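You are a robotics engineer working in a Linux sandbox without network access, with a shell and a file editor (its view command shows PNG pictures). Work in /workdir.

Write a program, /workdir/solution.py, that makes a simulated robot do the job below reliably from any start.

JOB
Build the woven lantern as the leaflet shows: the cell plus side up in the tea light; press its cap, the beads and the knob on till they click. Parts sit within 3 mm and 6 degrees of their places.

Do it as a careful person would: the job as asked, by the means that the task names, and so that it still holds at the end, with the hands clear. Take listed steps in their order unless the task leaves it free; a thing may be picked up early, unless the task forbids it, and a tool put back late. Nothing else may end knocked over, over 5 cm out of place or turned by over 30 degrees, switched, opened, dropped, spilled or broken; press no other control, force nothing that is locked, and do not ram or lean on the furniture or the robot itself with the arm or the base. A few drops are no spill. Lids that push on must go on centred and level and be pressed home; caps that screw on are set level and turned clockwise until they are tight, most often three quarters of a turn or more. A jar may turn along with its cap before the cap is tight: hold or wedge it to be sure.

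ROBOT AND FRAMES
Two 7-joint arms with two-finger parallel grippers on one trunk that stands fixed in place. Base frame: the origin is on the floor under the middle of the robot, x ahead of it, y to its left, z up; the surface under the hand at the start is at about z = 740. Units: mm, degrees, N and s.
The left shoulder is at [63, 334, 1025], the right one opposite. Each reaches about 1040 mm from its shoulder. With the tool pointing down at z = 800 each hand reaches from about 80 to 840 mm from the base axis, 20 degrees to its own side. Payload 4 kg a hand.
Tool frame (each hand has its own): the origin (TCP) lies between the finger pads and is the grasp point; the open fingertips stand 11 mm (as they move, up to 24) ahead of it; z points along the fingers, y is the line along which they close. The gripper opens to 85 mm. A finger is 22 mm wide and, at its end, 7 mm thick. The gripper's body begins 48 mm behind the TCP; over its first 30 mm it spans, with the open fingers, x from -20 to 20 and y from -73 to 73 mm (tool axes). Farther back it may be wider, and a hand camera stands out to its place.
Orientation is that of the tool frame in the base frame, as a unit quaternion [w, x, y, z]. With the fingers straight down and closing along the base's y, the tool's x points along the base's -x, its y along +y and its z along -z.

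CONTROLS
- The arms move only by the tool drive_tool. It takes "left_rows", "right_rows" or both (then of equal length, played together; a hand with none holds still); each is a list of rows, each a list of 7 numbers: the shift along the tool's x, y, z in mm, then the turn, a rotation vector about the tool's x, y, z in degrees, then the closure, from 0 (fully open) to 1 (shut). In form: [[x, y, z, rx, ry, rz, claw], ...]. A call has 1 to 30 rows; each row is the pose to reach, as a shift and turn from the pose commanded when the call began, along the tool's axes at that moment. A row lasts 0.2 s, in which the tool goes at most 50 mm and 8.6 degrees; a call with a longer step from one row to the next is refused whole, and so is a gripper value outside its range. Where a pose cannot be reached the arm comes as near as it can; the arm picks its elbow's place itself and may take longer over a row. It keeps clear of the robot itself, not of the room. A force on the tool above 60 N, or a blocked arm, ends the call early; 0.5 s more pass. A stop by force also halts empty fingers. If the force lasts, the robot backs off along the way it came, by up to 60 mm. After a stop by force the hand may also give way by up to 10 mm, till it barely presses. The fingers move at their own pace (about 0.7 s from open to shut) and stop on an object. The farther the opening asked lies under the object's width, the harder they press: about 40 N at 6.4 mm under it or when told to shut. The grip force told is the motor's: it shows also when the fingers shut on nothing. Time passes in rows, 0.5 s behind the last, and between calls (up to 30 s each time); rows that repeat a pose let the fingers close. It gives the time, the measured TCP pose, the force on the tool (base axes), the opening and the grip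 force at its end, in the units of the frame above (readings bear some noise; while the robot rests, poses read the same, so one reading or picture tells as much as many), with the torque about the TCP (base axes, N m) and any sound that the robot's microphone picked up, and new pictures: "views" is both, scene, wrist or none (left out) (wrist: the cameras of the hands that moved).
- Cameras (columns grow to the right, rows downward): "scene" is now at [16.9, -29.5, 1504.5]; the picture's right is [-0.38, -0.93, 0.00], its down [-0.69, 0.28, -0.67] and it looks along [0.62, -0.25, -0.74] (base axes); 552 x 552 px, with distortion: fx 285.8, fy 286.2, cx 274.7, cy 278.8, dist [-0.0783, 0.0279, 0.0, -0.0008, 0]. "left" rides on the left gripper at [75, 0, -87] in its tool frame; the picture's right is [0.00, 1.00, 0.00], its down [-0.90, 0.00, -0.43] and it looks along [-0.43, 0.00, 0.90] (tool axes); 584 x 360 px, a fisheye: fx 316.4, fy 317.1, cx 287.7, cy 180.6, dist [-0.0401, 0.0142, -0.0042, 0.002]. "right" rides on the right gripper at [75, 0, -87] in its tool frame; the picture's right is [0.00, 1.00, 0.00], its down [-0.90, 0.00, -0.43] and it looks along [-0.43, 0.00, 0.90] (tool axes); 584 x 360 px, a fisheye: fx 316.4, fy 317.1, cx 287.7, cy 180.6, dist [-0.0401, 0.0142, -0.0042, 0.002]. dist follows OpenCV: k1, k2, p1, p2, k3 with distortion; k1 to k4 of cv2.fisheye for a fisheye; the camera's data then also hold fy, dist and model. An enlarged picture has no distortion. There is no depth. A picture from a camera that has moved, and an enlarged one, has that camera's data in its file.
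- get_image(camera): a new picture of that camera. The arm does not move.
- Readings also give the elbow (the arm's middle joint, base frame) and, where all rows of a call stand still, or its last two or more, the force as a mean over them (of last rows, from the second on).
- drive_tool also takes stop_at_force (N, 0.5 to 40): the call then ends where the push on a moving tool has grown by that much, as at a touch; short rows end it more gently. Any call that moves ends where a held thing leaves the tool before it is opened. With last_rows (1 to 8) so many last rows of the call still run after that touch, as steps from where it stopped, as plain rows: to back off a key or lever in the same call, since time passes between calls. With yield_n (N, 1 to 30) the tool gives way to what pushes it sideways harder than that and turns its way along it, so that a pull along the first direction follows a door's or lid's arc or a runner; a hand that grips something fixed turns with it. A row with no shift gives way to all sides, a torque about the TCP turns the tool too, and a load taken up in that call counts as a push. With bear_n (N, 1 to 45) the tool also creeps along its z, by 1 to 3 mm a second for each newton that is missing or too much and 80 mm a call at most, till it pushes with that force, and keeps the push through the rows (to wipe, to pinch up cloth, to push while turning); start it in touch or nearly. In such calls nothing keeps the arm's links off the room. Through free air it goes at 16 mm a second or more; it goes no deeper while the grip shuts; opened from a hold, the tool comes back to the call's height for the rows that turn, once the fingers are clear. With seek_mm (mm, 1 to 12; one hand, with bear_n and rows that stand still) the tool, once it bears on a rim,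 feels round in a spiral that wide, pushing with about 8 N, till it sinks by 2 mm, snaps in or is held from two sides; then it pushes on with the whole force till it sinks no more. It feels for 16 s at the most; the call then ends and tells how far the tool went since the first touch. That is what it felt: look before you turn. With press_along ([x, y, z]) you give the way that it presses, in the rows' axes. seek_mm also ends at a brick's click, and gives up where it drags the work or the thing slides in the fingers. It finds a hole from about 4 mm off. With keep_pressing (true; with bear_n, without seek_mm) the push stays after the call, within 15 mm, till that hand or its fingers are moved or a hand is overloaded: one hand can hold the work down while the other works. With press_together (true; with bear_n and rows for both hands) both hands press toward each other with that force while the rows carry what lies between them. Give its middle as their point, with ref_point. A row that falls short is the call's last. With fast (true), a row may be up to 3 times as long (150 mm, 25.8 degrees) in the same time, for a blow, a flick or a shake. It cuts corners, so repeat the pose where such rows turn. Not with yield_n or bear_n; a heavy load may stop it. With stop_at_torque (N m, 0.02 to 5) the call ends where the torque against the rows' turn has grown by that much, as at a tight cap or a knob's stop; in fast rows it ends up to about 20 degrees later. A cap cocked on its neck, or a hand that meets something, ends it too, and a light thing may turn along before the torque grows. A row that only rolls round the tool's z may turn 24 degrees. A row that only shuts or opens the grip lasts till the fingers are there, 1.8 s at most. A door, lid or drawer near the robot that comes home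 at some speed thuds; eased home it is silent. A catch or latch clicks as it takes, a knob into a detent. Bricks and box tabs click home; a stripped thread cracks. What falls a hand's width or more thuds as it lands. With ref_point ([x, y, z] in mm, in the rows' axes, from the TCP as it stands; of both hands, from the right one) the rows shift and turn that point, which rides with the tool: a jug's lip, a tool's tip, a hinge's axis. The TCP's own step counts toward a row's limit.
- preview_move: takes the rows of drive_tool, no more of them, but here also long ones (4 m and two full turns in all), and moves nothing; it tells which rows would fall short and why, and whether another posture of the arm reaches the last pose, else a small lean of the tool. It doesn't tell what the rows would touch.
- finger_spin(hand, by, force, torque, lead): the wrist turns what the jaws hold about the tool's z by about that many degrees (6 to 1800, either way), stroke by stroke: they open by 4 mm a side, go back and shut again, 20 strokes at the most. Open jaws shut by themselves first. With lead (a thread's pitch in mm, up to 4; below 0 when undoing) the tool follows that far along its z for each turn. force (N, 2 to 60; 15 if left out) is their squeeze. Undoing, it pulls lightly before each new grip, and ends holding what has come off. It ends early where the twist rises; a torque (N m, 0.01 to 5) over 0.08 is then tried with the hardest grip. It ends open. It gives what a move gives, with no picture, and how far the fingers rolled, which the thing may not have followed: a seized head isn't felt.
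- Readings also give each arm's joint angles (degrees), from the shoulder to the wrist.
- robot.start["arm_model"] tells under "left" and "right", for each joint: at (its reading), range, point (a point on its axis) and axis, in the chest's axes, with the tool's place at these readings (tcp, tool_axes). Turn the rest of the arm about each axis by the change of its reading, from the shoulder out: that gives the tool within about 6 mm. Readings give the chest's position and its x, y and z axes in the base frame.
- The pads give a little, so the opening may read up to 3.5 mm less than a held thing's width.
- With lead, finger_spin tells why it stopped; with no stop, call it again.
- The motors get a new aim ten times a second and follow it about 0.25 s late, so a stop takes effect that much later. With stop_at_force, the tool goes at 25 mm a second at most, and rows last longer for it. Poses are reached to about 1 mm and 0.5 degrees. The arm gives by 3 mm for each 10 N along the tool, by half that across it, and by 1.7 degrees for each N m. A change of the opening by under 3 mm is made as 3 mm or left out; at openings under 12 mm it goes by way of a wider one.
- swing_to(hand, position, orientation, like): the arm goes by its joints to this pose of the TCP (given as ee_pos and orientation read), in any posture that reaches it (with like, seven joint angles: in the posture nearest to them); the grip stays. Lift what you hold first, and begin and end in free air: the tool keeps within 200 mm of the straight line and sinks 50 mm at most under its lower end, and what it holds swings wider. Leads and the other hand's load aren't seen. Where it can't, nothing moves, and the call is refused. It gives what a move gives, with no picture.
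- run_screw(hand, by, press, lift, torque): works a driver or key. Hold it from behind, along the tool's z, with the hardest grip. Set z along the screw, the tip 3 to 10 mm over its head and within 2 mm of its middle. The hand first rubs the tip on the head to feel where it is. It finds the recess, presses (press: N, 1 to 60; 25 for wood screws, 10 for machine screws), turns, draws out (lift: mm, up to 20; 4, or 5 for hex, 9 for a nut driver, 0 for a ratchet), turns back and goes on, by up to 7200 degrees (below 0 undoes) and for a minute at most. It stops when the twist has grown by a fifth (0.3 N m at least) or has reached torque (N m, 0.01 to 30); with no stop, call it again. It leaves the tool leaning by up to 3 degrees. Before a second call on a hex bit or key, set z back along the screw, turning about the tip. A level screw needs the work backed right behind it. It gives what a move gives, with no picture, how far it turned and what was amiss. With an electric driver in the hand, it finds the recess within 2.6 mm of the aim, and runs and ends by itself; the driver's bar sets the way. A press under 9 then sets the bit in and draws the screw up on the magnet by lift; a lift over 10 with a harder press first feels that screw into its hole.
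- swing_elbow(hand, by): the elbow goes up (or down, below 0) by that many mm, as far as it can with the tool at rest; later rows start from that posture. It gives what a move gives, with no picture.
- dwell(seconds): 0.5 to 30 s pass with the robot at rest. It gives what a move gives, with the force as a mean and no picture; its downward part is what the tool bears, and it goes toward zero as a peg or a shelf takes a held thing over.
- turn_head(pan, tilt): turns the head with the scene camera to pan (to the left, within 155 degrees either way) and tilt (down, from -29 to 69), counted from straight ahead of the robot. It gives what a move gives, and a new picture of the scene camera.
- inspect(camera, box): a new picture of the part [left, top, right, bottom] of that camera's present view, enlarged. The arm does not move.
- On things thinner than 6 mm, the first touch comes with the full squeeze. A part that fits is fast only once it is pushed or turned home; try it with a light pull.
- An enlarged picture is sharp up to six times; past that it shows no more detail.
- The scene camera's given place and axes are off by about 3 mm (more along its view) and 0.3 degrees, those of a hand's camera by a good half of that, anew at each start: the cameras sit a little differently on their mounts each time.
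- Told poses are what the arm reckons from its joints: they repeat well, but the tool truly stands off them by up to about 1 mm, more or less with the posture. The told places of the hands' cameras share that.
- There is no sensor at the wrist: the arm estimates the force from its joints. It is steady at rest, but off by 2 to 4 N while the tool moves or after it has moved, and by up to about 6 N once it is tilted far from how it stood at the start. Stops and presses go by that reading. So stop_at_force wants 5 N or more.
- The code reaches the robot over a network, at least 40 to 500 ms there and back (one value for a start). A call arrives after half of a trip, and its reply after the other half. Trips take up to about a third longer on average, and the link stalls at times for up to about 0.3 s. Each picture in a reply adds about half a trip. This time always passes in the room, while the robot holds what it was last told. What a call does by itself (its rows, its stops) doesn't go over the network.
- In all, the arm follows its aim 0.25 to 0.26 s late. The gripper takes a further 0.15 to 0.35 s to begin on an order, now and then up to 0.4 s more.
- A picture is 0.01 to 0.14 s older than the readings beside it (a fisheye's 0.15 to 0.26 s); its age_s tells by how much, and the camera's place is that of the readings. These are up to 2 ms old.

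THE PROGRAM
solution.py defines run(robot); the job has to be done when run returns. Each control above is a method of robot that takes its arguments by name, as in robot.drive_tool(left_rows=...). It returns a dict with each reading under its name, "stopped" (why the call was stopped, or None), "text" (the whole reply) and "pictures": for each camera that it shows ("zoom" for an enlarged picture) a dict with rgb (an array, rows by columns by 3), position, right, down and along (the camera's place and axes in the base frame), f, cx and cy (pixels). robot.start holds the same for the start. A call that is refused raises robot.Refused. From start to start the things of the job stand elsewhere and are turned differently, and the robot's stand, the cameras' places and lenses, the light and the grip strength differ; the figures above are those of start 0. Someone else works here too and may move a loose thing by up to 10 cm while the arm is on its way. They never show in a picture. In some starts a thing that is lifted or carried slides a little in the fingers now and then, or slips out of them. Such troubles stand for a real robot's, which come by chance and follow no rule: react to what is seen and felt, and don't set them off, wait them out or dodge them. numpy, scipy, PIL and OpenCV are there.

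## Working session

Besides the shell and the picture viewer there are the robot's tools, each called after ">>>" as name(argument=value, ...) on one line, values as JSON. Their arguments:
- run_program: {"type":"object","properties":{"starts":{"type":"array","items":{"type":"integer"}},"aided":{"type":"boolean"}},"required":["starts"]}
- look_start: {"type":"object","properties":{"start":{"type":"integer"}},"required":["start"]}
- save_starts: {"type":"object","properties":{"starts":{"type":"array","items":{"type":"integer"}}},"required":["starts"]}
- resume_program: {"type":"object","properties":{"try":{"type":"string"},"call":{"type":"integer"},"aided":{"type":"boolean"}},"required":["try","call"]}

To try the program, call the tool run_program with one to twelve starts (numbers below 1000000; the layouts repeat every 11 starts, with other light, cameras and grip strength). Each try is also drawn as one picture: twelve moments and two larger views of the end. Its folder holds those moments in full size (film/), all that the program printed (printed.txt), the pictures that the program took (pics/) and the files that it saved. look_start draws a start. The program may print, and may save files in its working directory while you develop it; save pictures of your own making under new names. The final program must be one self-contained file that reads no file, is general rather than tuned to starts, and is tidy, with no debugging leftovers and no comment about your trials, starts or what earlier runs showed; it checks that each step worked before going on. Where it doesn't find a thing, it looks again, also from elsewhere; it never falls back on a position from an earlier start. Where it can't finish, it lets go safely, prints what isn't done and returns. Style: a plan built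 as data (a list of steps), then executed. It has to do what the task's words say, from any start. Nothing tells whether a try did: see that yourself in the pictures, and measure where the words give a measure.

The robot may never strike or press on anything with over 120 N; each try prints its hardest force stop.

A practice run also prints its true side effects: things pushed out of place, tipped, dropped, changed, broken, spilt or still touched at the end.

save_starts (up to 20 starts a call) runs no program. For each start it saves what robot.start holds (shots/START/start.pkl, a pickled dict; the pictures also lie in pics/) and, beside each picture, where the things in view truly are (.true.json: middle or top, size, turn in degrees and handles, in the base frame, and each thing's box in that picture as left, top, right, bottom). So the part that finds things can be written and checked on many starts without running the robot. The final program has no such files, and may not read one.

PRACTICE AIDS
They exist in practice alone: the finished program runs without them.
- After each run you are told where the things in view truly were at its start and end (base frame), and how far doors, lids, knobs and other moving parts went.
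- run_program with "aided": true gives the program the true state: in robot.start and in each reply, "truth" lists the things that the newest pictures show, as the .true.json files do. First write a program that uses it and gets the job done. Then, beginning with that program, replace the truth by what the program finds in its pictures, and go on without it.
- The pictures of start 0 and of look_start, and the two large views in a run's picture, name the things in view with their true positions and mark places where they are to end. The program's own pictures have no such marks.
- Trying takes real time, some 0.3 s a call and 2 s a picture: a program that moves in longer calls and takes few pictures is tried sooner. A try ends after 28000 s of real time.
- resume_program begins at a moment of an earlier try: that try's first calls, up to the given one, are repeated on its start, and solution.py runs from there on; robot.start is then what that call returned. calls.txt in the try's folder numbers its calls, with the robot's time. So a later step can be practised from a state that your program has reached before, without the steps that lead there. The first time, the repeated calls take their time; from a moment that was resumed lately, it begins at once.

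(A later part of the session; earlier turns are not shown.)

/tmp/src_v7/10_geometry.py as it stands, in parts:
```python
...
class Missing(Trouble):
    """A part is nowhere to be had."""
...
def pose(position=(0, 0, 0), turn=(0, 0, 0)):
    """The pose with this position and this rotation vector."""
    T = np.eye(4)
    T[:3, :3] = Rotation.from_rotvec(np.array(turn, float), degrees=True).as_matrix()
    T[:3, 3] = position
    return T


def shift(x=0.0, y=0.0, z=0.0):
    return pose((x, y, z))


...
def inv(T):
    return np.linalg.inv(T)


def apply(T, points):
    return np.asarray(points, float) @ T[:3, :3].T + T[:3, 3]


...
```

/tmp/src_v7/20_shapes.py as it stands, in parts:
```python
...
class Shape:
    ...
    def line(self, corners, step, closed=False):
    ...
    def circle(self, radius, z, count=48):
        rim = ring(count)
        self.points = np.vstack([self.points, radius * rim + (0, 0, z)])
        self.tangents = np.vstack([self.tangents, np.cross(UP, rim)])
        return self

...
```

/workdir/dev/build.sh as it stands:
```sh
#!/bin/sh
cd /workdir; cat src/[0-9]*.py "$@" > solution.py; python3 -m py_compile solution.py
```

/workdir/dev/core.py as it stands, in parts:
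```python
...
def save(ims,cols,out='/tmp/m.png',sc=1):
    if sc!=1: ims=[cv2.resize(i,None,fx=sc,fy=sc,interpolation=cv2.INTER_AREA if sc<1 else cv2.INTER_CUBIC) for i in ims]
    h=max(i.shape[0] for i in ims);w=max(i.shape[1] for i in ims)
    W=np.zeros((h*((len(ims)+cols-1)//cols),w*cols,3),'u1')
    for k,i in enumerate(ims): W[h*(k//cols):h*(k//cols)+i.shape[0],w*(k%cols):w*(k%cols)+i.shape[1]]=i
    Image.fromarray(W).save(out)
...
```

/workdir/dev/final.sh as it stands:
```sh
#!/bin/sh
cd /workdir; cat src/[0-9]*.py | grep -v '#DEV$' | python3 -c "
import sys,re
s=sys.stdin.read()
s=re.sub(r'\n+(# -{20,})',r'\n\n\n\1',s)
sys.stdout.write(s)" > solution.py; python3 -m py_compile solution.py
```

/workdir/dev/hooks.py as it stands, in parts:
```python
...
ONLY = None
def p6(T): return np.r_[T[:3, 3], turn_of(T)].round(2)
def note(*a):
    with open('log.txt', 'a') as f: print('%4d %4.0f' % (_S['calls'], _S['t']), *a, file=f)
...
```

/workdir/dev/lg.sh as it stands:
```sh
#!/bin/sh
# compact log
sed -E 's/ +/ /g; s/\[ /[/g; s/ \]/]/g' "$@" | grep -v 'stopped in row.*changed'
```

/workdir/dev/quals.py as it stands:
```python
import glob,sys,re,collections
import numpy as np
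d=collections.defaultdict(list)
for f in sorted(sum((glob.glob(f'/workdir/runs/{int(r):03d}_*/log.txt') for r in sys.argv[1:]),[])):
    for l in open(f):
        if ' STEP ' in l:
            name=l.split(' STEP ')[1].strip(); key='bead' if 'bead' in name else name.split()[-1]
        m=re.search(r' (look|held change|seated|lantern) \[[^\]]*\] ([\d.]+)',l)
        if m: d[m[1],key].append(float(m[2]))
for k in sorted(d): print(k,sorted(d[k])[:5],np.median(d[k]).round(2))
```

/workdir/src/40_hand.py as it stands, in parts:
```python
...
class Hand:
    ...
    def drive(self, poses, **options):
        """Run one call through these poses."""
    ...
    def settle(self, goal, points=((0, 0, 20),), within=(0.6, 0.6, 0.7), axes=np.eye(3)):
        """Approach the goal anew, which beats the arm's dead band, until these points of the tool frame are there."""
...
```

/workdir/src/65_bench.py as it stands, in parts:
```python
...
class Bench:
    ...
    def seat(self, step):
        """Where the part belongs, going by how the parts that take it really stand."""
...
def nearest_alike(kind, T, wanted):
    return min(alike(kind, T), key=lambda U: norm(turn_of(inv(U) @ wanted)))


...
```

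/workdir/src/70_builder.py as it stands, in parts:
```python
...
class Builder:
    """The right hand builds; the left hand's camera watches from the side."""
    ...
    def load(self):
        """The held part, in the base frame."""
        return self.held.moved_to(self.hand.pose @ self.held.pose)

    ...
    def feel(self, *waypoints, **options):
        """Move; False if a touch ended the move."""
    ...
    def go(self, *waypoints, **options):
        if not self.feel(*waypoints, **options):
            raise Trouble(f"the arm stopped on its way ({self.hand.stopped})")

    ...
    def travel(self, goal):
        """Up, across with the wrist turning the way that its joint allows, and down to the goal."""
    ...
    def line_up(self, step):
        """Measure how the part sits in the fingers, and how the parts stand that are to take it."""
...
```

>>> run_program(starts=[62,144,157,106,169,102,147])

```text
start 62: the program ran to its end; ended at 850 s after 531 calls; force stops 0; side effects: none; picture: runs/044_start62/film.png
truly, at the start (base frame, mm): tea light body middle [455.0, -594.0, 747.0], turned -113.0 degrees; coin cell middle [520.0, -227.0, 756.0], turned -90.0 degrees; paper shade middle [752.0, -268.0, 775.0], turned 74.0 degrees; grooved post middle [718.0, -141.0, 812.0], turned -90.0 degrees; grooved post middle [772.0, -141.0, 812.0], turned -90.0 degrees; grooved post middle [718.0, -195.0, 812.0], turned -90.0 degrees; grooved post middle [772.0, -195.0, 812.0], turned -90.0 degrees; red woven panel middle [616.0, -627.0, 795.0], turned -90.0 degrees; blue woven panel middle [662.0, -628.0, 795.0], turned -90.0 degrees; red woven panel middle [754.0, -627.0, 795.0], turned -90.0 degrees; blue woven panel middle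 [708.0, -627.0, 795.0], turned -90.0 degrees; top frame middle [761.0, -438.0, 744.0], turned -3.0 degrees; red card arch middle [525.0, -627.0, 774.0], turned -90.0 degrees; blue card arch middle [571.0, -627.0, 778.0], turned -90.0 degrees; flame cap middle [429.0, -255.0, 755.0], turned -45.0 degrees; gold bead middle [656.0, -259.0, 749.0], turned 3.0 degrees
truly, at the end (base frame, mm): tea light body middle [626.0, -417.0, 773.0], turned -113.0 degrees; coin cell middle [626.0, -418.0, 778.0], turned -91.0 degrees; paper shade middle [626.0, -418.0, 801.0], turned -46.0 degrees; grooved post middle [580.0, -463.0, 820.0], turned -90.0 degrees; grooved post middle [580.0, -371.0, 820.0], turned 180.0 degrees; grooved post middle [672.0, -463.0, 820.0], turned -90.0 degrees; grooved post middle [672.0, -371.0, 820.0], turned -90.0 degrees; red woven panel middle [671.0, -417.0, 816.0], turned -90.0 degrees; blue woven panel middle [626.0, -463.0, 816.0], turned 0.0 degrees; red woven panel middle [580.0, -418.0, 816.0], turned -90.0 degrees; blue woven panel middle [626.0, -371.0, 816.0], turned 180.0 degrees; top frame middle [626.0, -417.0, 872.0], turned 0.0 degrees; red card arch middle [626.0, -417.0, 898.0], turned 0.0 degrees; blue card arch middle [626.0, -418.0, 903.0], turned -90.0 degrees; flame cap middle [626.0, -417.0, 790.0], turned -30.0 degrees; gold bead middle [580.0, -463.0, 885.0], turned 48.0 degrees
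The lantern is built.

start 144: the program ran to its end; ended at 863 s after 550 calls; force stops 0; side effects: none; picture: runs/044_start144/film.png
truly, at the start (base frame, mm): tea light body middle [383.0, -488.0, 747.0], turned 124.0 degrees; coin cell middle [520.0, -277.0, 756.0], turned -90.0 degrees; paper shade middle [638.0, -217.0, 775.0], turned 109.0 degrees; grooved post middle [718.0, -191.0, 812.0], turned -90.0 degrees; grooved post middle [772.0, -191.0, 812.0], turned -90.0 degrees; grooved post middle [718.0, -245.0, 812.0], turned -90.0 degrees; grooved post middle [772.0, -245.0, 812.0], turned -90.0 degrees; red woven panel middle [616.0, -677.0, 795.0], turned -90.0 degrees; blue woven panel middle [662.0, -678.0, 795.0], turned -90.0 degrees; red woven panel middle [754.0, -677.0, 795.0], turned -90.0 degrees; blue woven panel middle [708.0, -677.0, 795.0], turned -90.0 degrees; top frame middle [772.0, -465.0, 744.0], turned -87.0 degrees; red card arch middle [525.0, -677.0, 774.0], turned -90.0 degrees; blue card arch middle [571.0, -677.0, 778.0], turned -90.0 degrees; flame cap middle [457.0, -297.0, 755.0], turned 105.0 degrees; gold bead middle [603.0, -326.0, 749.0], turned -35.0 degrees
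truly, at the end (base frame, mm): tea light body middle [626.0, -467.0, 773.0], turned 125.0 degrees; coin cell middle [626.0, -467.0, 778.0], turned -90.0 degrees; paper shade middle [626.0, -467.0, 801.0], turned 154.0 degrees; grooved post middle [580.0, -513.0, 820.0], turned -90.0 degrees; grooved post middle [580.0, -421.0, 820.0], turned -90.0 degrees; grooved post middle [672.0, -513.0, 820.0], turned -90.0 degrees; grooved post middle [671.0, -421.0, 820.0], turned -90.0 degrees; red woven panel middle [672.0, -468.0, 816.0], turned -90.0 degrees; blue woven panel middle [626.0, -513.0, 816.0], turned 0.0 degrees; red woven panel middle [579.0, -467.0, 816.0], turned 90.0 degrees; blue woven panel middle [625.0, -422.0, 816.0], turned 0.0 degrees; top frame middle [625.0, -467.0, 872.0], turned -90.0 degrees; red card arch middle [625.0, -467.0, 898.0], turned 0.0 degrees; blue card arch middle [625.0, -467.0, 903.0], turned -90.0 degrees; flame cap middle [626.0, -467.0, 790.0], turned 104.0 degrees; gold bead middle [672.0, -513.0, 885.0], turned -34.0 degrees
The lantern is built.

start 157: the program ran to its end; ended at 955 s after 546 calls; force stops 0; side effects: none; picture: runs/044_start157/film.png
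truly, at the start (base frame, mm): tea light body middle [572.0, -309.0, 747.0], turned -95.0 degrees; coin cell middle [520.0, -227.0, 756.0], turned -90.0 degrees; paper shade middle [640.0, -211.0, 775.0], turned -71.0 degrees; grooved post middle [718.0, -141.0, 812.0], turned -90.0 degrees; grooved post middle [772.0, -141.0, 812.0], turned -90.0 degrees; grooved post middle [718.0, -195.0, 812.0], turned -90.0 degrees; grooved post middle [772.0, -195.0, 812.0], turned -90.0 degrees; red woven panel middle [616.0, -627.0, 795.0], turned -90.0 degrees; blue woven panel middle [662.0, -628.0, 795.0], turned -90.0 degrees; red woven panel middle [754.0, -627.0, 795.0], turned -90.0 degrees; blue woven panel middle [708.0, -627.0, 795.0], turned -90.0 degrees; top frame middle [755.0, -481.0, 744.0], turned 161.0 degrees; red card arch middle [525.0, -627.0, 774.0], turned -90.0 degrees; blue card arch middle [571.0, -627.0, 778.0], turned -90.0 degrees; flame cap middle [489.0, -166.0, 755.0], turned 83.0 degrees; gold bead middle [493.0, -373.0, 749.0], turned -122.0 degrees
truly, at the end (base frame, mm): tea light body middle [626.0, -418.0, 773.0], turned -57.0 degrees; coin cell middle [627.0, -418.0, 778.0], turned -101.0 degrees; paper shade middle [626.0, -418.0, 801.0], turned -117.0 degrees; grooved post middle [580.0, -464.0, 820.0], turned -90.0 degrees; grooved post middle [580.0, -372.0, 820.0], turned 180.0 degrees; grooved post middle [672.0, -464.0, 820.0], turned -90.0 degrees; grooved post middle [672.0, -372.0, 820.0], turned -90.0 degrees; red woven panel middle [671.0, -417.0, 816.0], turned -90.0 degrees; blue woven panel middle [626.0, -464.0, 816.0], turned 0.0 degrees; red woven panel middle [580.0, -417.0, 816.0], turned 90.0 degrees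; blue woven panel middle [626.0, -372.0, 816.0], turned -180.0 degrees; top frame middle [626.0, -417.0, 872.0], turned 180.0 degrees; red card arch middle [626.0, -417.0, 898.0], turned 0.0 degrees; blue card arch middle [626.0, -417.0, 903.0], turned -90.0 degrees; flame cap middle [626.0, -418.0, 790.0], turned 45.0 degrees; gold bead middle [672.0, -372.0, 885.0], turned -158.0 degrees
The lantern is built.

start 106: the program ran to its end; ended at 998 s after 583 calls; force stops 0; side effects: none; picture: runs/044_start106/film.png
truly, at the start (base frame, mm): tea light body middle [455.0, -594.0, 747.0], turned -113.0 degrees; coin cell middle [520.0, -227.0, 756.0], turned -90.0 degrees; paper shade middle [752.0, -268.0, 775.0], turned 74.0 degrees; grooved post middle [718.0, -141.0, 812.0], turned -90.0 degrees; grooved post middle [772.0, -141.0, 812.0], turned -90.0 degrees; grooved post middle [718.0, -195.0, 812.0], turned -90.0 degrees; grooved post middle [772.0, -195.0, 812.0], turned -90.0 degrees; red woven panel middle [616.0, -627.0, 795.0], turned -90.0 degrees; blue woven panel middle [662.0, -628.0, 795.0], turned -90.0 degrees; red woven panel middle [754.0, -627.0, 795.0], turned -90.0 degrees; blue woven panel middle [708.0, -627.0, 795.0], turned -90.0 degrees; top frame middle [761.0, -438.0, 744.0], turned -3.0 degrees; red card arch middle [525.0, -627.0, 774.0], turned -90.0 degrees; blue card arch middle [571.0, -627.0, 778.0], turned -90.0 degrees; flame cap middle [429.0, -255.0, 755.0], turned -45.0 degrees; gold bead middle [656.0, -259.0, 749.0], turned 3.0 degrees
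truly, at the end (base frame, mm): tea light body middle [626.0, -418.0, 773.0], turned -157.0 degrees; coin cell middle [627.0, -418.0, 778.0], turned -90.0 degrees; paper shade middle [626.0, -418.0, 801.0], turned 149.0 degrees; grooved post middle [580.0, -464.0, 820.0], turned -90.0 degrees; grooved post middle [580.0, -372.0, 820.0], turned -180.0 degrees; grooved post middle [672.0, -464.0, 820.0], turned 0.0 degrees; grooved post middle [672.0, -372.0, 820.0], turned 180.0 degrees; red woven panel middle [672.0, -419.0, 816.0], turned -90.0 degrees; blue woven panel middle [626.0, -464.0, 816.0], turned 0.0 degrees; red woven panel middle [579.0, -418.0, 816.0], turned 90.0 degrees; blue woven panel middle [626.0, -372.0, 816.0], turned 180.0 degrees; top frame middle [626.0, -418.0, 872.0], turned 0.0 degrees; red card arch middle [626.0, -418.0, 898.0], turned 0.0 degrees; blue card arch middle [626.0, -418.0, 903.0], turned 90.0 degrees; flame cap middle [626.0, -418.0, 790.0], turned -30.0 degrees; gold bead middle [672.0, -372.0, 885.0], turned 48.0 degrees
tea light: the tea light has slipped out of the fingers
The lantern is built.

start 169: the program ran to its end; ended at 848 s after 517 calls; force stops 0; side effects: none; picture: runs/044_start169/film.png
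truly, at the start (base frame, mm): tea light body middle [578.0, -258.0, 747.0], turned 85.0 degrees; coin cell middle [520.0, -227.0, 756.0], turned -90.0 degrees; paper shade middle [723.0, -254.0, 775.0], turned 70.0 degrees; grooved post middle [718.0, -141.0, 812.0], turned -90.0 degrees; grooved post middle [772.0, -141.0, 812.0], turned -90.0 degrees; grooved post middle [718.0, -195.0, 812.0], turned -90.0 degrees; grooved post middle [772.0, -195.0, 812.0], turned -90.0 degrees; red woven panel middle [616.0, -627.0, 795.0], turned -90.0 degrees; blue woven panel middle [662.0, -628.0, 795.0], turned -90.0 degrees; red woven panel middle [754.0, -627.0, 795.0], turned -90.0 degrees; blue woven panel middle [708.0, -627.0, 795.0], turned -90.0 degrees; top frame middle [771.0, -367.0, 744.0], turned -86.0 degrees; red card arch middle [525.0, -627.0, 774.0], turned -90.0 degrees; blue card arch middle [571.0, -627.0, 778.0], turned -90.0 degrees; flame cap middle [421.0, -413.0, 755.0], turned -121.0 degrees; gold bead middle [738.0, -96.0, 749.0], turned 79.0 degrees
truly, at the end (base frame, mm): tea light body middle [626.0, -418.0, 773.0], turned 85.0 degrees; coin cell middle [626.0, -418.0, 778.0], turned -120.0 degrees; paper shade middle [626.0, -418.0, 801.0], turned 10.0 degrees; grooved post middle [580.0, -464.0, 820.0], turned -90.0 degrees; grooved post middle [580.0, -372.0, 820.0], turned -180.0 degrees; grooved post middle [672.0, -464.0, 820.0], turned 0.0 degrees; grooved post middle [672.0, -372.0, 820.0], turned -90.0 degrees; red woven panel middle [672.0, -419.0, 816.0], turned -90.0 degrees; blue woven panel middle [626.0, -464.0, 816.0], turned 0.0 degrees; red woven panel middle [580.0, -419.0, 816.0], turned 90.0 degrees; blue woven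 panel middle [626.0, -373.0, 816.0], turned 180.0 degrees; top frame middle [626.0, -418.0, 872.0], turned -90.0 degrees; red card arch middle [626.0, -418.0, 898.0], turned 0.0 degrees; blue card arch middle [626.0, -418.0, 902.0], turned -90.0 degrees; flame cap middle [626.0, -418.0, 790.0], turned -121.0 degrees; gold bead middle [580.0, -464.0, 885.0], turned -14.0 degrees
The lantern is built.

start 102: the program ran to its end; ended at 1027 s after 576 calls; force stops 0; side effects: none; picture: runs/044_start102/film.png
truly, at the start (base frame, mm): tea light body middle [572.0, -309.0, 747.0], turned -95.0 degrees; coin cell middle [520.0, -227.0, 756.0], turned -90.0 degrees; paper shade middle [640.0, -211.0, 775.0], turned -71.0 degrees; grooved post middle [718.0, -141.0, 812.0], turned -90.0 degrees; grooved post middle [772.0, -141.0, 812.0], turned -90.0 degrees; grooved post middle [718.0, -195.0, 812.0], turned -90.0 degrees; grooved post middle [772.0, -195.0, 812.0], turned -90.0 degrees; red woven panel middle [616.0, -627.0, 795.0], turned -90.0 degrees; blue woven panel middle [662.0, -628.0, 795.0], turned -90.0 degrees; red woven panel middle [754.0, -627.0, 795.0], turned -90.0 degrees; blue woven panel middle [708.0, -627.0, 795.0], turned -90.0 degrees; top frame middle [755.0, -481.0, 744.0], turned 161.0 degrees; red card arch middle [525.0, -627.0, 774.0], turned -90.0 degrees; blue card arch middle [571.0, -627.0, 778.0], turned -90.0 degrees; flame cap middle [489.0, -166.0, 755.0], turned 83.0 degrees; gold bead middle [493.0, -373.0, 749.0], turned -122.0 degrees
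truly, at the end (base frame, mm): tea light body middle [626.0, -418.0, 773.0], turned -46.0 degrees; coin cell middle [627.0, -418.0, 778.0], turned -90.0 degrees; paper shade middle [626.0, -418.0, 801.0], turned -41.0 degrees; grooved post middle [580.0, -464.0, 820.0], turned -90.0 degrees; grooved post middle [580.0, -371.0, 820.0], turned 180.0 degrees; grooved post middle [672.0, -464.0, 820.0], turned -91.0 degrees; grooved post middle [672.0, -372.0, 820.0], turned -90.0 degrees; red woven panel middle [672.0, -418.0, 816.0], turned -90.0 degrees; blue woven panel middle [626.0, -463.0, 816.0], turned 0.0 degrees; red woven panel middle [580.0, -418.0, 816.0], turned -90.0 degrees; blue woven panel middle [626.0, -372.0, 816.0], turned 0.0 degrees; top frame middle [626.0, -418.0, 872.0], turned 180.0 degrees; red card arch middle [627.0, -418.0, 898.0], turned 0.0 degrees; blue card arch middle [626.0, -418.0, 903.0], turned 90.0 degrees; flame cap middle [626.0, -418.0, 790.0], turned 81.0 degrees; gold bead middle [580.0, -464.0, 885.0], turned -156.0 degrees
The lantern is built.

start 147: the program ran to its end; ended at 942 s after 543 calls; force stops 0; side effects: none; picture: runs/044_start147/film.png
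truly, at the start (base frame, mm): tea light body middle [578.0, -257.0, 747.0], turned 85.0 degrees; coin cell middle [520.0, -227.0, 756.0], turned -90.0 degrees; paper shade middle [723.0, -254.0, 775.0], turned 70.0 degrees; grooved post middle [718.0, -140.0, 812.0], turned -90.0 degrees; grooved post middle [772.0, -140.0, 812.0], turned -90.0 degrees; grooved post middle [718.0, -194.0, 812.0], turned -90.0 degrees; grooved post middle [772.0, -194.0, 812.0], turned -90.0 degrees; red woven panel middle [617.0, -627.0, 795.0], turned -90.0 degrees; blue woven panel middle [663.0, -627.0, 795.0], turned -90.0 degrees; red woven panel middle [755.0, -627.0, 795.0], turned -90.0 degrees; blue woven panel middle [709.0, -627.0, 795.0], turned -90.0 degrees; top frame middle [771.0, -367.0, 744.0], turned -86.0 degrees; red card arch middle [525.0, -627.0, 774.0], turned -90.0 degrees; blue card arch middle [571.0, -627.0, 778.0], turned -90.0 degrees; flame cap middle [421.0, -413.0, 755.0], turned -121.0 degrees; gold bead middle [738.0, -96.0, 749.0], turned 79.0 degrees
truly, at the end (base frame, mm): tea light body middle [625.0, -417.0, 773.0], turned 104.0 degrees; coin cell middle [625.0, -417.0, 778.0], turned -120.0 degrees; paper shade middle [626.0, -417.0, 801.0], turned 10.0 degrees; grooved post middle [579.0, -463.0, 820.0], turned -90.0 degrees; grooved post middle [579.0, -371.0, 820.0], turned 180.0 degrees; grooved post middle [671.0, -463.0, 820.0], turned 0.0 degrees; grooved post middle [671.0, -371.0, 820.0], turned -90.0 degrees; red woven panel middle [671.0, -417.0, 816.0], turned -90.0 degrees; blue woven panel middle [626.0, -463.0, 816.0], turned 0.0 degrees; red woven panel middle [579.0, -417.0, 816.0], turned 90.0 degrees; blue woven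 panel middle [626.0, -371.0, 816.0], turned -180.0 degrees; top frame middle [625.0, -417.0, 872.0], turned -90.0 degrees; red card arch middle [626.0, -417.0, 898.0], turned 0.0 degrees; blue card arch middle [625.0, -417.0, 903.0], turned -90.0 degrees; flame cap middle [625.0, -417.0, 790.0], turned -121.0 degrees; gold bead middle [671.0, -371.0, 885.0], turned -12.0 degrees
The lantern is built.
```

```bash
cd /workdir && dev/final.sh && cp solution.py dev/good_v3.py && cp -r src /tmp/src_v8; cat > dev/near.sh <<'E'
#!/bin/sh
# near misses of a run
cd /workdir
python3 dev/quals.py $1 | awk -F'[][]' '{split($2,a,","); if (a[1]<0.6) print}'
echo colour $(grep -h " colour " runs/$1_*/log.txt | awk '{print $4}' | sort -n | head -5)
for d in runs/$1_*; do python3 - $d <<'P'
import sys,re,collections
d=sys.argv[1]; n=collections.Counter(); x=collections.Counter(); step='prep'
for l in open(d+'/log.txt'):
    if ' STEP ' in l: step=l.split(' STEP ')[1].strip()
    if 'held change' in l: n[step]+=1
    if '  look [' in l: n['look '+step]+=1
    for k in ('leant','unwound','blocked','thud','crack','hit','struck','touch '):
        if k in l and 'changed' not in l: x[k+' @'+step]+=1
print(d[5:],{k:v for k,v in n.items() if v>1},dict(x))
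P
done
E
chmod +x dev/near.sh; dev/near.sh 044; for s in 044_start157 038_start61; do dev/lg.sh runs/$s/log.txt | grep -A1 -E "STEP.*(panel|arch)" | grep hold | cut -c1-110; done
```

```text
('held change', 'bead') [0.54, 0.6, 0.61, 0.62, 0.63] 0.7
('held change', 'post') [0.52, 0.57, 0.6, 0.63, 0.64] 0.72
('lantern', 'knob') [0.51, 0.63, 0.65, 0.7, 0.71] 0.82
('lantern', 'post') [0.58, 0.58, 0.61, 0.67, 0.67] 0.74
('look', 'panel') [0.49, 0.55, 0.67, 0.75, 0.75] 0.84
('look', 'post') [0.54, 0.57, 0.59, 0.7, 0.72] 0.76
('seated', 'post') [0.54, 0.55, 0.56, 0.61, 0.62] 0.7
colour 0.67 0.72 0.74 0.76 0.76
044_start102 {'red arch': 11} {}
044_start106 {'look tea light': 2, 'far left post': 2, 'red arch': 2, 'blue arch': 3} {'thud @tea light': 1}
044_start144 {'far left post': 2, 'red arch': 3} {}
044_start147 {'red arch': 2, 'blue arch': 4} {}
044_start157 {'near left post': 2} {}
044_start169 {} {}
044_start62 {'red arch': 2} {}
 221 391 hold [621.3 -629.2 744.69 0. 0. 90.] yaw 90 tilt 0 roll 0 cost 7.7 w 2 [0. 0. 81.]
 244 431 hold [667.3 -629.2 744.69 0. 0. 90.] yaw 90 tilt 0 roll 0 cost 4.9 w 2 [0. 0. 81.]
 272 479 hold [713.3 -629.2 744.69 0. 0. 90.] yaw 270 tilt -5 roll 0 cost 6.5 w 2 [0. 0. 81.]
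 296 522 hold [759.3 -629.2 744.69 0. 0. 90.] yaw 270 tilt -30 roll 0 cost 18.4 w 2 [-10. 0. 81.]
 439 768 hold [529.3 -629.2 751.69 0. 0. 90.] yaw 90 tilt 0 roll 0 cost 1.5 w 3 [0. 0. 38.]
 460 802 hold [575.3 -629.2 751.69 0. 0. 90.] yaw 90 tilt 0 roll 0 cost 9.3 w 3 [-19. 0. 35.]
 215 357 hold [617.4 -629.1 744.66 0. 0. 90.] yaw 90 tilt 0 roll 0 cost 2.9 w 2 [0. 0. 91.]
 239 395 hold [663.4 -629.1 744.66 0. 0. 90.] yaw 90 tilt 0 roll 0 cost 1.5 w 2 [0. 0. 91.]
 269 441 hold [709.4 -629.1 744.66 0. 0. 90.] yaw 90 tilt 0 roll 0 cost 2.5 w 2 [10. 0. 91.]
 296 485 hold [755.4 -629.1 744.66 0. 0. 90.] yaw 90 tilt 25 roll 0 cost 11.2 w 2 [0. 0. 91.]
 450 726 hold [525.4 -629.1 751.66 0. 0. 90.] yaw 90 tilt 0 roll 0 cost 1.5 w 3 [0. 0. 44.]
 480 771 hold [571.4 -629.1 751.66 0. 0. 90.] yaw 90 tilt 0 roll 0 cost 9.3 w 3 [-19. 0. 41.]
```

```bash
cd /workdir && dev/lg.sh runs/044_start102/log.txt | sed -n '/STEP red arch/,/STEP blue arch/p' | grep -v lantern | cut -c1-130; for s in 147 144; do dev/lg.sh runs/044_start$s/log.txt | sed -n '/STEP red arch/,/STEP knob/p' | grep -E "STEP|down|seated" | cut -c1-130; done; python3 dev/mont.py /tmp/m.png 1 1 0 $(ls runs/044_start102/o*held_red_arch* | sed -n '2p'); sed -n '/^def frame_shape/,/return/p' src/25_parts.py
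```

```text
 432 783 STEP red arch
 432 783 hold [525.8 -627.3 751.39 0. 0. 90.] yaw 90 tilt 0 roll 0 cost 1.5 w 3 [0. 0. 38.]
 437 792 look [524.51 -627.38 750.74 -0.07 -0.07 89.98] 0.91
 437 792 colour 1.0
 440 799 gripped 2.8 25.1 [0.7 0.7 -0.4] [0.02 -0.3 -0.8]
 445 807 held change [-1.32 0.6 -1.75 0.06 0.1 0.06] 0.91 w 2.8
 447 812 down [-1.02 -0.18 5.69 -0.06 0.17 -0.02] [1.1 -0.6 0.4]
 450 814 held change [0.13 0.11 0.58 -0.01 -1.85 -0.01] 0.89 w 2.8
 453 821 down [-0.09 0.12 5.58 0.06 -0.43 -0.03] [-0.7 -1.9 1.3]
 456 823 held change [0.3 0.12 0.18 0.07 -1.18 -0.08] 0.89 w 2.8
 458 828 down [0.72 -0.21 5.99 -0.02 -0.11 0.02] [-0.5 -0.5 1.8]
 461 830 held change [0.02 0.01 -0.27 0.12 -0.34 -0.01] 0.85 w 2.8
 465 839 down [-0.96 0.6 4.17 0.2 0.36 -0.] [-1.7 -0.3 0.3]
 468 841 held change [-0.36 0.03 -0.61 -0.16 3.29 -0.1] 0.89 w 2.8
 470 846 down [-1.38 -0.45 6.51 0.15 -0.03 -0.02] [0.8 -1.3 1.1]
 473 848 held change [0.22 -0.17 0.17 0.06 -1.05 0.11] 0.9 w 2.8
 476 855 down [-1.7 0.05 6.72 0.08 0.07 -0.17] [0.6 0. 0.9]
 479 856 held change [0.07 0.23 0.17 -0.1 -0.4 0.08] 0.88 w 2.8
 484 866 down [-1.92 -0.21 6.44 0.07 0.59 0.3] [0.3 -0.4 0.6]
 487 868 held change [-0.04 -0.22 0.32 0.14 0.33 -0.03] 0.86 w 2.8
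 493 880 down [-1.29 0.06 6.63 0.15 0.12 -0.62] [1.2 -0.2 1.6]
 496 882 held change [-0.05 -0.03 -0.41 -0.02 -0.23 0.03] 0.91 w 2.8
 501 892 down [-0.18 0.69 6.93 -0.05 0.01 0.11] [2. -1.3 0.7]
 504 893 held change [-0.09 -0.01 0.09 -0.02 -0.04 0.02] 0.88 w 2.8
 506 898 down [0.44 -0.96 6.54 -0.03 -0.15 0.22] [0.8 0.3 1.]
 509 900 held change [0.07 0.31 -0.19 -0.03 0.04 -0.16] 0.88 w 2.8
 514 910 down [0.48 1.02 0.04 0.23 0.01 0.22] [0.8 0. 7.]
 519 915 seated [-0.7 -0.38 0.27 0.13 -0. -0.24] 0.92
 519 915 colour 1.0
 519 915 STEP blue arch
 425 748 STEP red arch
 446 785 down [-0.62 -0.62 7.53 -0.06 0.05 0.15] [0.2 2.1 1.]
 457 801 down [-0.85 0.08 -0.08 0.16 -0.01 0.22] [-0.8 3.3 5.]
 461 804 seated [0.43 -0.08 0.01 0.04 0. 0.1] 0.88
 461 804 STEP blue arch
 480 839 down [-0.4 -0.7 6.91 -0.6 0.22 0.16] [1.5 1.2 0.5]
 488 851 down [0.23 -0.13 6.48 0.15 -0.24 -0.07] [-1.3 1. 0.6]
 496 862 down [1.45 -0.78 6.97 -0.25 0.04 -0.03] [-0.7 -0.4 1.8]
 507 879 down [-0.03 0.12 0.14 -0.32 -0.05 0.12] [-1.6 0. 4.3]
 511 883 seated [0.01 0.2 0.19 -0.07 -0. 0.13] 0.8
 511 883 STEP knob
 445 707 STEP red arch
 465 738 down [0.24 -0.34 6.79 -0.06 -0.01 -0.34] [-0.9 0.5 1.3]
 475 750 down [-0.89 -0.01 6.33 0.27 0.54 -0.27] [-1.3 0.3 1.1]
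 486 764 down [0.93 -0.22 0.06 -0.02 -0.11 0.26] [-0.2 -0.2 6.6]
 491 768 seated [-0.54 -0.1 0.07 -0.05 -0. 0.2] 0.93
 491 768 STEP blue arch
 510 799 down [-0.32 -0.51 0.33 -0.16 0.03 0.2] [-1.9 -0.2 7.3]
 515 803 seated [-0.27 -0.05 0.13 0.08 0. 0.19] 0.94
 515 803 STEP knob
def frame_shape():
    shape = Shape()
    for z in (0, FRAME_THICK):
        shape.rectangle(0, 0, z, 58, 58, 6).rectangle(0, 0, z, 31, 31, 6)
    for i, j in CORNERS:
        shape.rectangle(i * POST_SPAN, j * POST_SPAN, FRAME_THICK, 3.5, 3.5, 2.4)
    for s in (-1, 1):
        shape.box((-58, 58), (31 * s, 58 * s), (0, FRAME_THICK)).box((31 * s, 58 * s), (-58, 58), (0, FRAME_THICK))
        shape.rectangle(44 * s, 0, FRAME_THICK, 5.3, 1.9, 2.6).rectangle(0, 44 * s, FRAME_THICK, 1.9, 5.3, 2.6)
    return shape
```

View /tmp/m.png

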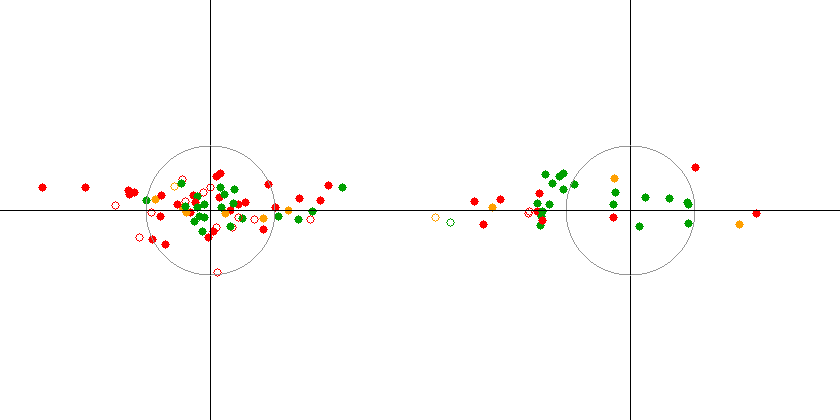

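```bash
cd /workdir && cat > dev/t_arch.py <<'E'
import glob,re,sys,numpy as np,cv2
from PIL import Image
W=np.full((420,840,3),255,'u1'); N={'red arch':[],'blue arch':[]}; S={'red arch':[],'blue arch':[]};OK={'red arch':[],'blue arch':[]}
for r in sys.argv[1:]:
  for f in sorted(glob.glob(f'runs/{r}_*/log.txt')):
    step='';n=0
    for l in open(f):
        if ' STEP ' in l: step=l.split(' STEP ')[1].strip(); n=0
        if step not in N: continue
        m=re.search(r' down \[([^\]]*)\]',l)
        if m:
            v=np.array(m[1].split(),float); n+=1; ok=v[2]<2.2
            o=210+420*(step[0]=='b'); p=(int(o+v[1]*130),int(210-v[5]*.77*130))
            cv2.circle(W,p,4,(0,160,0) if ok else (255,160,0) if v[2]<6 else (255,0,0),-1 if abs(v[0])<1.2 else 1)
            if ok: N[step].append(n); OK[step].append(v)
        m=re.search(r' seated \[([^\]]*)\]',l)
        if m: S[step].append(np.array(m[1].split(),float))
for o in (210,630):
    cv2.line(W,(o,0),(o,420),(0,0,0)); cv2.circle(W,(o,210),65,(150,150,150))
cv2.line(W,(0,210),(840,210),(0,0,0))
Image.fromarray(W).save('/tmp/m.png'); np.set_printoptions(precision=2,suppress=True)
for k in N: print(k,N[k],'\n ok',np.mean(OK[k],0),np.std(OK[k],0),'\n seated',np.median(S[k],0))
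E
python3 dev/t_arch.py 032 033 038 044
```

```text
red arch [5, 15, 1, 1, 13, 2, 1, 1, 1, 1, 1, 1, 3, 1, 11, 2, 3, 2, 1, 1, 2] 
 ok [-0.29  0.13  0.11  0.03 -0.03  0.03] [0.54 0.35 0.27 0.12 0.13 0.13] 
 seated [ 0.13 -0.08  0.12 -0.04  0.   -0.03]
blue arch [1, 1, 2, 2, 2, 1, 1, 4, 1, 1, 2, 4, 1, 1, 3, 1, 4, 1, 1, 1] 
 ok [ 0.07 -0.32  0.35 -0.11 -0.12  0.09] [0.44 0.48 0.48 0.2  0.23 0.16] 
 seated [ 0.36 -0.19  0.21  0.08  0.    0.01]
```

View /tmp/m.png

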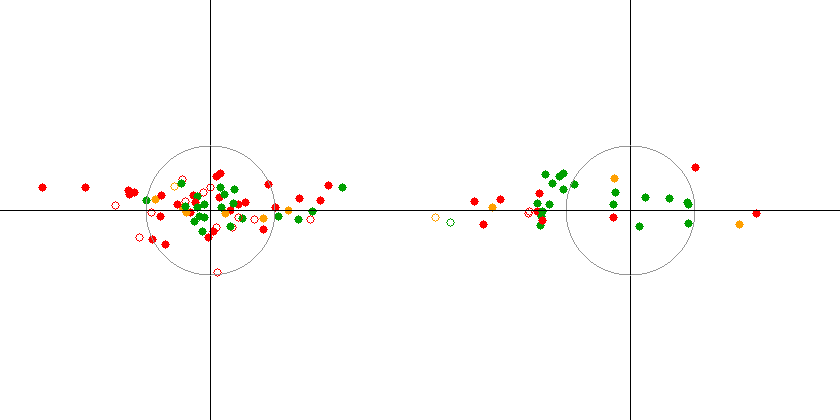

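```bash
cd /workdir && cat > dev/x_wiggle.py <<'E'
RESUME = ('/workdir/runs/044_start102', 17); ONLY = [17]
VARIANTS = [(1.6, 1.0, 1.5), (2.5, 1.5, 1.5), (1.6, 1.0, 0.7)]
def _put(self, step, seat):
    hand, kind = self.hand, step.kind; entry = 7; hover = 20
    def over(height, x=0, y=0, turn=0): return seat @ pose((x, y, height), (0, 0, turn)) @ inv(self.held.pose)
    def height(): return self.load.pose[2, 3] - seat[2, 3]
    self.travel(over(hover)); rng = np.random.default_rng(1); res = {v: [] for v in VARIANTS}; n = 0
    for k in range(42):
        self.line_up(step); seat = nearest_alike(kind, self.bench.seat(step), seat)
        nudge = (0, rng.uniform(-.8, .8), rng.uniform(-.5, .5)); start = over(entry + 2, *nudge)
        self.go(over(hover), start, step=6)
        hand.settle(start, apply(self.held.pose, kind.feet), (.6, .4, 0.9), seat[:3, :3])
        clear = self.feel(shift(z=-8) @ hand.aim, step=1.5, stop_at_force=6); first = p6(inv(seat) @ self.load.pose)
        if not clear and height() > 3:
            v = VARIANTS[n % len(VARIANTS)]; n += 1; h = height()
            hand.drive([over(h - v[2], 0, nudge[1] + v[0] * np.sin(3 * a), nudge[2] + v[1] * np.sin(a)) for a in np.linspace(0, 2 * np.pi, 29)])
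            h2, f = height(), hand.force
            self.feel(shift(z=-height() - 3) @ hand.aim, step=1.5, stop_at_force=6)
            note('TRIAL', v, first, round(h2, 1), f, round(height(), 1)); res[v].append(int(height() < 2.2))
        else: note('DIRECT', first)
        self.go(shift(z=12) @ hand.aim, step=3); self.go(over(hover), step=6)
    print(res, n); raise Missing('done')
Builder.put = _put; Builder.withdraw = lambda self: None
E
dev/build.sh dev/hooks.py dev/x_wiggle.py
```

```text
(no output)
```

>>> resume_program(try="044_start102", call=432)

```text
start 102: the program ran to its end; ended at 1522 s after 376 calls; force stops 0; side effects: ln arch0 is still touched; picture: runs/045_start102/film.png
truly, at the start (base frame, mm): tea light body middle [572.0, -309.0, 747.0], turned -95.0 degrees; coin cell middle [520.0, -227.0, 756.0], turned -90.0 degrees; paper shade middle [640.0, -211.0, 775.0], turned -71.0 degrees; grooved post middle [718.0, -141.0, 812.0], turned -90.0 degrees; grooved post middle [772.0, -141.0, 812.0], turned -90.0 degrees; grooved post middle [718.0, -195.0, 812.0], turned -90.0 degrees; grooved post middle [772.0, -195.0, 812.0], turned -90.0 degrees; red woven panel middle [616.0, -627.0, 795.0], turned -90.0 degrees; blue woven panel middle [662.0, -628.0, 795.0], turned -90.0 degrees; red woven panel middle [754.0, -627.0, 795.0], turned -90.0 degrees; blue woven panel middle [708.0, -627.0, 795.0], turned -90.0 degrees; top frame middle [755.0, -481.0, 744.0], turned 161.0 degrees; red card arch middle [525.0, -627.0, 774.0], turned -90.0 degrees; blue card arch middle [571.0, -627.0, 778.0], turned -90.0 degrees; flame cap middle [489.0, -166.0, 755.0], turned 83.0 degrees; gold bead middle [493.0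, -373.0, 749.0], turned -122.0 degrees
truly, at the end (base frame, mm): tea light body middle [626.0, -418.0, 773.0], turned -47.0 degrees; coin cell middle [626.0, -418.0, 778.0], turned -91.0 degrees; paper shade middle [625.0, -418.0, 801.0], turned -42.0 degrees; grooved post middle [579.0, -463.0, 820.0], turned -90.0 degrees; grooved post middle [579.0, -371.0, 820.0], turned 179.0 degrees; grooved post middle [671.0, -464.0, 820.0], turned -91.0 degrees; grooved post middle [671.0, -372.0, 820.0], turned -90.0 degrees; red woven panel middle [671.0, -419.0, 816.0], turned -91.0 degrees; blue woven panel middle [625.0, -464.0, 816.0], turned -1.0 degrees; red woven panel middle [579.0, -417.0, 816.0], turned -91.0 degrees; blue woven panel middle [626.0, -371.0, 816.0], turned -1.0 degrees; top frame middle [625.0, -418.0, 872.0], turned 179.0 degrees; red card arch middle [625.0, -418.0, 918.0], turned -1.0 degrees; blue card arch middle [571.0, -627.0, 778.0], turned -90.0 degrees; flame cap middle [626.0, -418.0, 790.0], turned 81.0 degrees; gold bead middle [579.0, -463.0, 885.0], turned -157.0 degrees
{(1.6, 1.0, 1.5): [0, 0, 0, 0, 0, 1, 0, 0, 1, 1, 0], (2.5, 1.5, 1.5): [1, 1, 0, 1, 1, 0, 1, 1, 1, 1], (1.6, 1.0, 0.7): [0, 0, 0, 0, 0, 1, 1, 0, 0, 0]} 31
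Stopped: done
Not done: red arch, blue arch, knob
```

```bash
cd /workdir && d=$(ls -d runs/* | tail -1); echo $d; dev/lg.sh $d/log.txt | grep -E "TRIAL|DIRECT|TROUBLE|CRASH" | cut -c1-120 | head -44
```

```text
runs/045_start102
 448 815 DIRECT [0.26 0.09 0.67 0.05 -0.4 0.45]
 456 833 TRIAL (1.6, 1.0, 1.5) [-0.47 -0.54 6.68 -0.07 -0.06 0.64] 6.4 [0.6 -0.3 2.7] 4.4
 464 850 TRIAL (2.5, 1.5, 1.5) [-0.5 -0.41 6.06 -0.08 -0.13 -0.08] 5.0 [2.2 0.5 -0.1] 0.6
 470 859 DIRECT [0.03 0.31 0.62 0.13 -0.29 -0.01]
 478 876 TRIAL (1.6, 1.0, 0.7) [-0.19 -0.3 6.75 -0.08 0.12 -0.5] 6.7 [2. -0.9 1.1] 5.9
 486 893 TRIAL (1.6, 1.0, 1.5) [-0.91 0.36 6.2 -0.03 0.39 -0.04] 6.1 [1. 0.2 2.3] 5.2
 499 918 TRIAL (2.5, 1.5, 1.5) [-0.53 -0.12 6.8 0.04 0.01 0.27] 4.4 [0.6 -0.5 0.4] 0.0
 509 939 TRIAL (1.6, 1.0, 0.7) [-0.09 -0.24 6.27 0.02 -0.51 -0.26] 6.9 [0.6 -2.6 3.9] 6.8
 518 957 TRIAL (1.6, 1.0, 1.5) [-0.51 -0.89 6.77 0.08 0.04 0.17] 6.5 [0.1 -2.3 3.4] 3.5
 529 979 TRIAL (2.5, 1.5, 1.5) [-0.46 -0.59 6.89 -0.06 0.23 -0.05] 6.2 [0. 0.9 3.1] 6.0
 537 996 TRIAL (1.6, 1.0, 0.7) [-1.61 0.66 6.12 -0.09 0.92 -0.34] 6.5 [2. -1.8 2.5] 6.2
 546 1009 DIRECT [0.35 -0.42 1.3 0.05 0.09 0.68]
 554 1026 TRIAL (1.6, 1.0, 1.5) [-0.34 1.13 7.26 0.12 0.18 0.15] 7.3 [1.3 -1.4 3.8] 7.3
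 567 1052 TRIAL (2.5, 1.5, 1.5) [-0.46 0.14 7.04 0.21 -0.17 -0.44] 4.9 [0.1 -1.3 -0.7] -0.2
 580 1077 TRIAL (1.6, 1.0, 0.7) [0.14 -0.83 7.17 0.15 0.06 0.48] 6.8 [0.6 -1.4 1.5] 5.2
 586 1086 DIRECT [0.11 -0.05 1.15 0.01 -0.51 -0.]
 592 1095 DIRECT [-0.21 0.29 1.03 -0.17 0.09 -0.02]
 598 1104 DIRECT [-0.07 0.05 1.3 0.19 -0.25 0.52]
 607 1122 TRIAL (1.6, 1.0, 1.5) [-0.19 -1.01 6.94 -0.21 0.12 0.] 6.7 [2.3 -2. 3.5] 3.9
 617 1143 TRIAL (2.5, 1.5, 1.5) [-1.05 0.43 6.7 -0.06 0.51 -0.41] 5.7 [0.5 -0.1 -0.7] 0.1
 625 1155 DIRECT [0.43 0.09 0.11 -0.29 -0.09 0.29]
 632 1166 DIRECT [0.3 -0.02 0.78 0. -0.12 -0.21]
 643 1187 TRIAL (1.6, 1.0, 0.7) [-0.73 0.78 7.03 0.01 0.51 -0.08] 7.4 [-0.6 -1.6 2.4] 6.6
 653 1208 TRIAL (1.6, 1.0, 1.5) [-0.91 -0.21 7.2 -0.05 -0. 0.38] 5.9 [1.3 0.5 -1.2] 0.3
 661 1224 TRIAL (2.5, 1.5, 1.5) [0.19 -0.76 7.31 -0.04 -0.04 0.38] 7.3 [0.9 -1. 3.] 7.1
 667 1233 DIRECT [0.03 -0.11 1.06 -0.3 0.09 0.19]
 675 1251 TRIAL (1.6, 1.0, 0.7) [-0. -0.53 7.43 0.16 -0.19 0.16] 6.4 [0.4 -1.5 -1.4] 0.1
 687 1275 TRIAL (1.6, 1.0, 1.5) [0.19 0.04 7.03 0.42 -0.09 -0.49] 6.8 [1.2 -0.9 2.7] 3.6
 699 1299 TRIAL (2.5, 1.5, 1.5) [-0.78 0.54 7.05 0.07 0.07 0.14] 5.9 [0.7 0.3 -0.5] 0.2
 708 1318 TRIAL (1.6, 1.0, 0.7) [-0.9 0.57 6.38 -0.19 0.23 -0.14] 5.9 [-0.3 -0.2 -1.] 0.2
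 716 1336 TRIAL (1.6, 1.0, 1.5) [-0.84 -0.6 5.86 -0.26 -0.16 -0.47] 6.0 [0.4 -0.9 2.5] 4.0
 724 1353 TRIAL (2.5, 1.5, 1.5) [-0.53 0.21 6.57 -0.03 0.17 0.08] 5.0 [0.4 -0.5 0.5] 0.2
 733 1372 TRIAL (1.6, 1.0, 0.7) [-0.25 0.44 6.69 -0.06 0.36 -0.35] 7.1 [-0.1 -0.3 3.] 5.2
 741 1389 TRIAL (1.6, 1.0, 1.5) [-0.36 -0.22 6.84 -0.14 0.15 0.28] 4.3 [0.9 -1.3 -0.3] 0.0
 749 1407 TRIAL (2.5, 1.5, 1.5) [-1.25 0.32 5.58 0.14 0.2 0.62] 4.6 [-0.2 0. -0.3] 0.7
 759 1427 TRIAL (1.6, 1.0, 0.7) [-0.3 -0.45 6.18 0.08 -0.18 -0.15] 6.6 [1.1 -0.1 3.] 5.9
 767 1444 TRIAL (1.6, 1.0, 1.5) [-1.44 0.14 6.51 0.11 0.47 -0.21] 4.9 [0.5 -0.9 -0.6] -0.0
 775 1462 TRIAL (2.5, 1.5, 1.5) [-1.7 0.58 6.11 -0.01 0.79 -0.44] 4.7 [1. -0.6 0.5] -0.4
 781 1471 DIRECT [0.17 0.04 0.03 0.04 -0.16 0.36]
 790 1490 TRIAL (1.6, 1.0, 0.7) [-0.76 0.81 6.48 -0.25 0.07 0.54] 6.4 [0.7 -1.5 1.5] 6.4
 798 1502 DIRECT [-0.11 -0.04 1.18 -0.03 -0.05 -0.08]
 806 1519 TRIAL (1.6, 1.0, 1.5) [-1.53 0.26 6.54 -0.03 0.5 -0.1] 6.6 [2. 0.3 2.4] 6.3
```

```bash
cd /workdir && sed -i "s/102', 17); ONLY = \[17\]/102', 18); ONLY = [18]/; s/^VARIANTS.*/VARIANTS = [(2.5, 1.5, 1.5), (1.5, 2.2, 1.5)]/; s/entry = 7; hover = 20/entry = 14; hover = 27/; s/shift(z=-8) @ hand.aim, step=1.5/shift(z=-15) @ hand.aim, step=1.5/; s/if not clear and height() > 3:/if not clear and 8.5 > height() > 3:/; s/range(42)/range(32)/; s/shift(z=12) @ hand.aim/shift(z=18) @ hand.aim/" dev/x_wiggle.py && dev/build.sh dev/hooks.py dev/x_wiggle.py
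```

```text
(no output)
```

>>> resume_program(try="044_start102", call=519)

```text
start 102: the program ran to its end; ended at 1490 s after 275 calls; force stops 0; side effects: ln arch1 is still touched; picture: runs/046_start102/film.png
truly, at the start (base frame, mm): tea light body middle [572.0, -309.0, 747.0], turned -95.0 degrees; coin cell middle [520.0, -227.0, 756.0], turned -90.0 degrees; paper shade middle [640.0, -211.0, 775.0], turned -71.0 degrees; grooved post middle [718.0, -141.0, 812.0], turned -90.0 degrees; grooved post middle [772.0, -141.0, 812.0], turned -90.0 degrees; grooved post middle [718.0, -195.0, 812.0], turned -90.0 degrees; grooved post middle [772.0, -195.0, 812.0], turned -90.0 degrees; red woven panel middle [616.0, -627.0, 795.0], turned -90.0 degrees; blue woven panel middle [662.0, -628.0, 795.0], turned -90.0 degrees; red woven panel middle [754.0, -627.0, 795.0], turned -90.0 degrees; blue woven panel middle [708.0, -627.0, 795.0], turned -90.0 degrees; top frame middle [755.0, -481.0, 744.0], turned 161.0 degrees; red card arch middle [525.0, -627.0, 774.0], turned -90.0 degrees; blue card arch middle [571.0, -627.0, 778.0], turned -90.0 degrees; flame cap middle [489.0, -166.0, 755.0], turned 83.0 degrees; gold bead middle [493.0, -373.0, 749.0], turned -122.0 degrees
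truly, at the end (base frame, mm): paper shade middle [625.0, -418.0, 801.0], turned -41.0 degrees; grooved post middle [578.0, -464.0, 820.0], turned -90.0 degrees; grooved post middle [578.0, -372.0, 820.0], turned -179.0 degrees; grooved post middle [671.0, -464.0, 820.0], turned -90.0 degrees; grooved post middle [670.0, -372.0, 820.0], turned -90.0 degrees; red woven panel middle [671.0, -419.0, 816.0], turned -90.0 degrees; blue woven panel middle [624.0, -464.0, 816.0], turned 0.0 degrees; red woven panel middle [579.0, -418.0, 816.0], turned -91.0 degrees; blue woven panel middle [624.0, -372.0, 816.0], turned 0.0 degrees; top frame middle [625.0, -418.0, 872.0], turned 180.0 degrees; red card arch middle [621.0, -438.0, 878.0], turned 0.0 degrees; blue card arch middle [625.0, -418.0, 930.0], turned 90.0 degrees; gold bead middle [579.0, -464.0, 885.0], turned -156.0 degrees; gold bead middle [670.0, -372.0, 885.0], turned -38.0 degrees; gold bead middle [578.0, -372.0, 885.0], turned -38.0 degrees; gold bead middle [671.0, -464.0, 885.0], turned -167.0 degrees
{(2.5, 1.5, 1.5): [0, 0, 1, 0, 0, 0, 1, 0, 0, 0, 0], (1.5, 2.2, 1.5): [1, 0, 0, 1, 1, 0, 0, 0, 0, 0, 0]} 22
Stopped: done
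Not done: blue arch, knob
```

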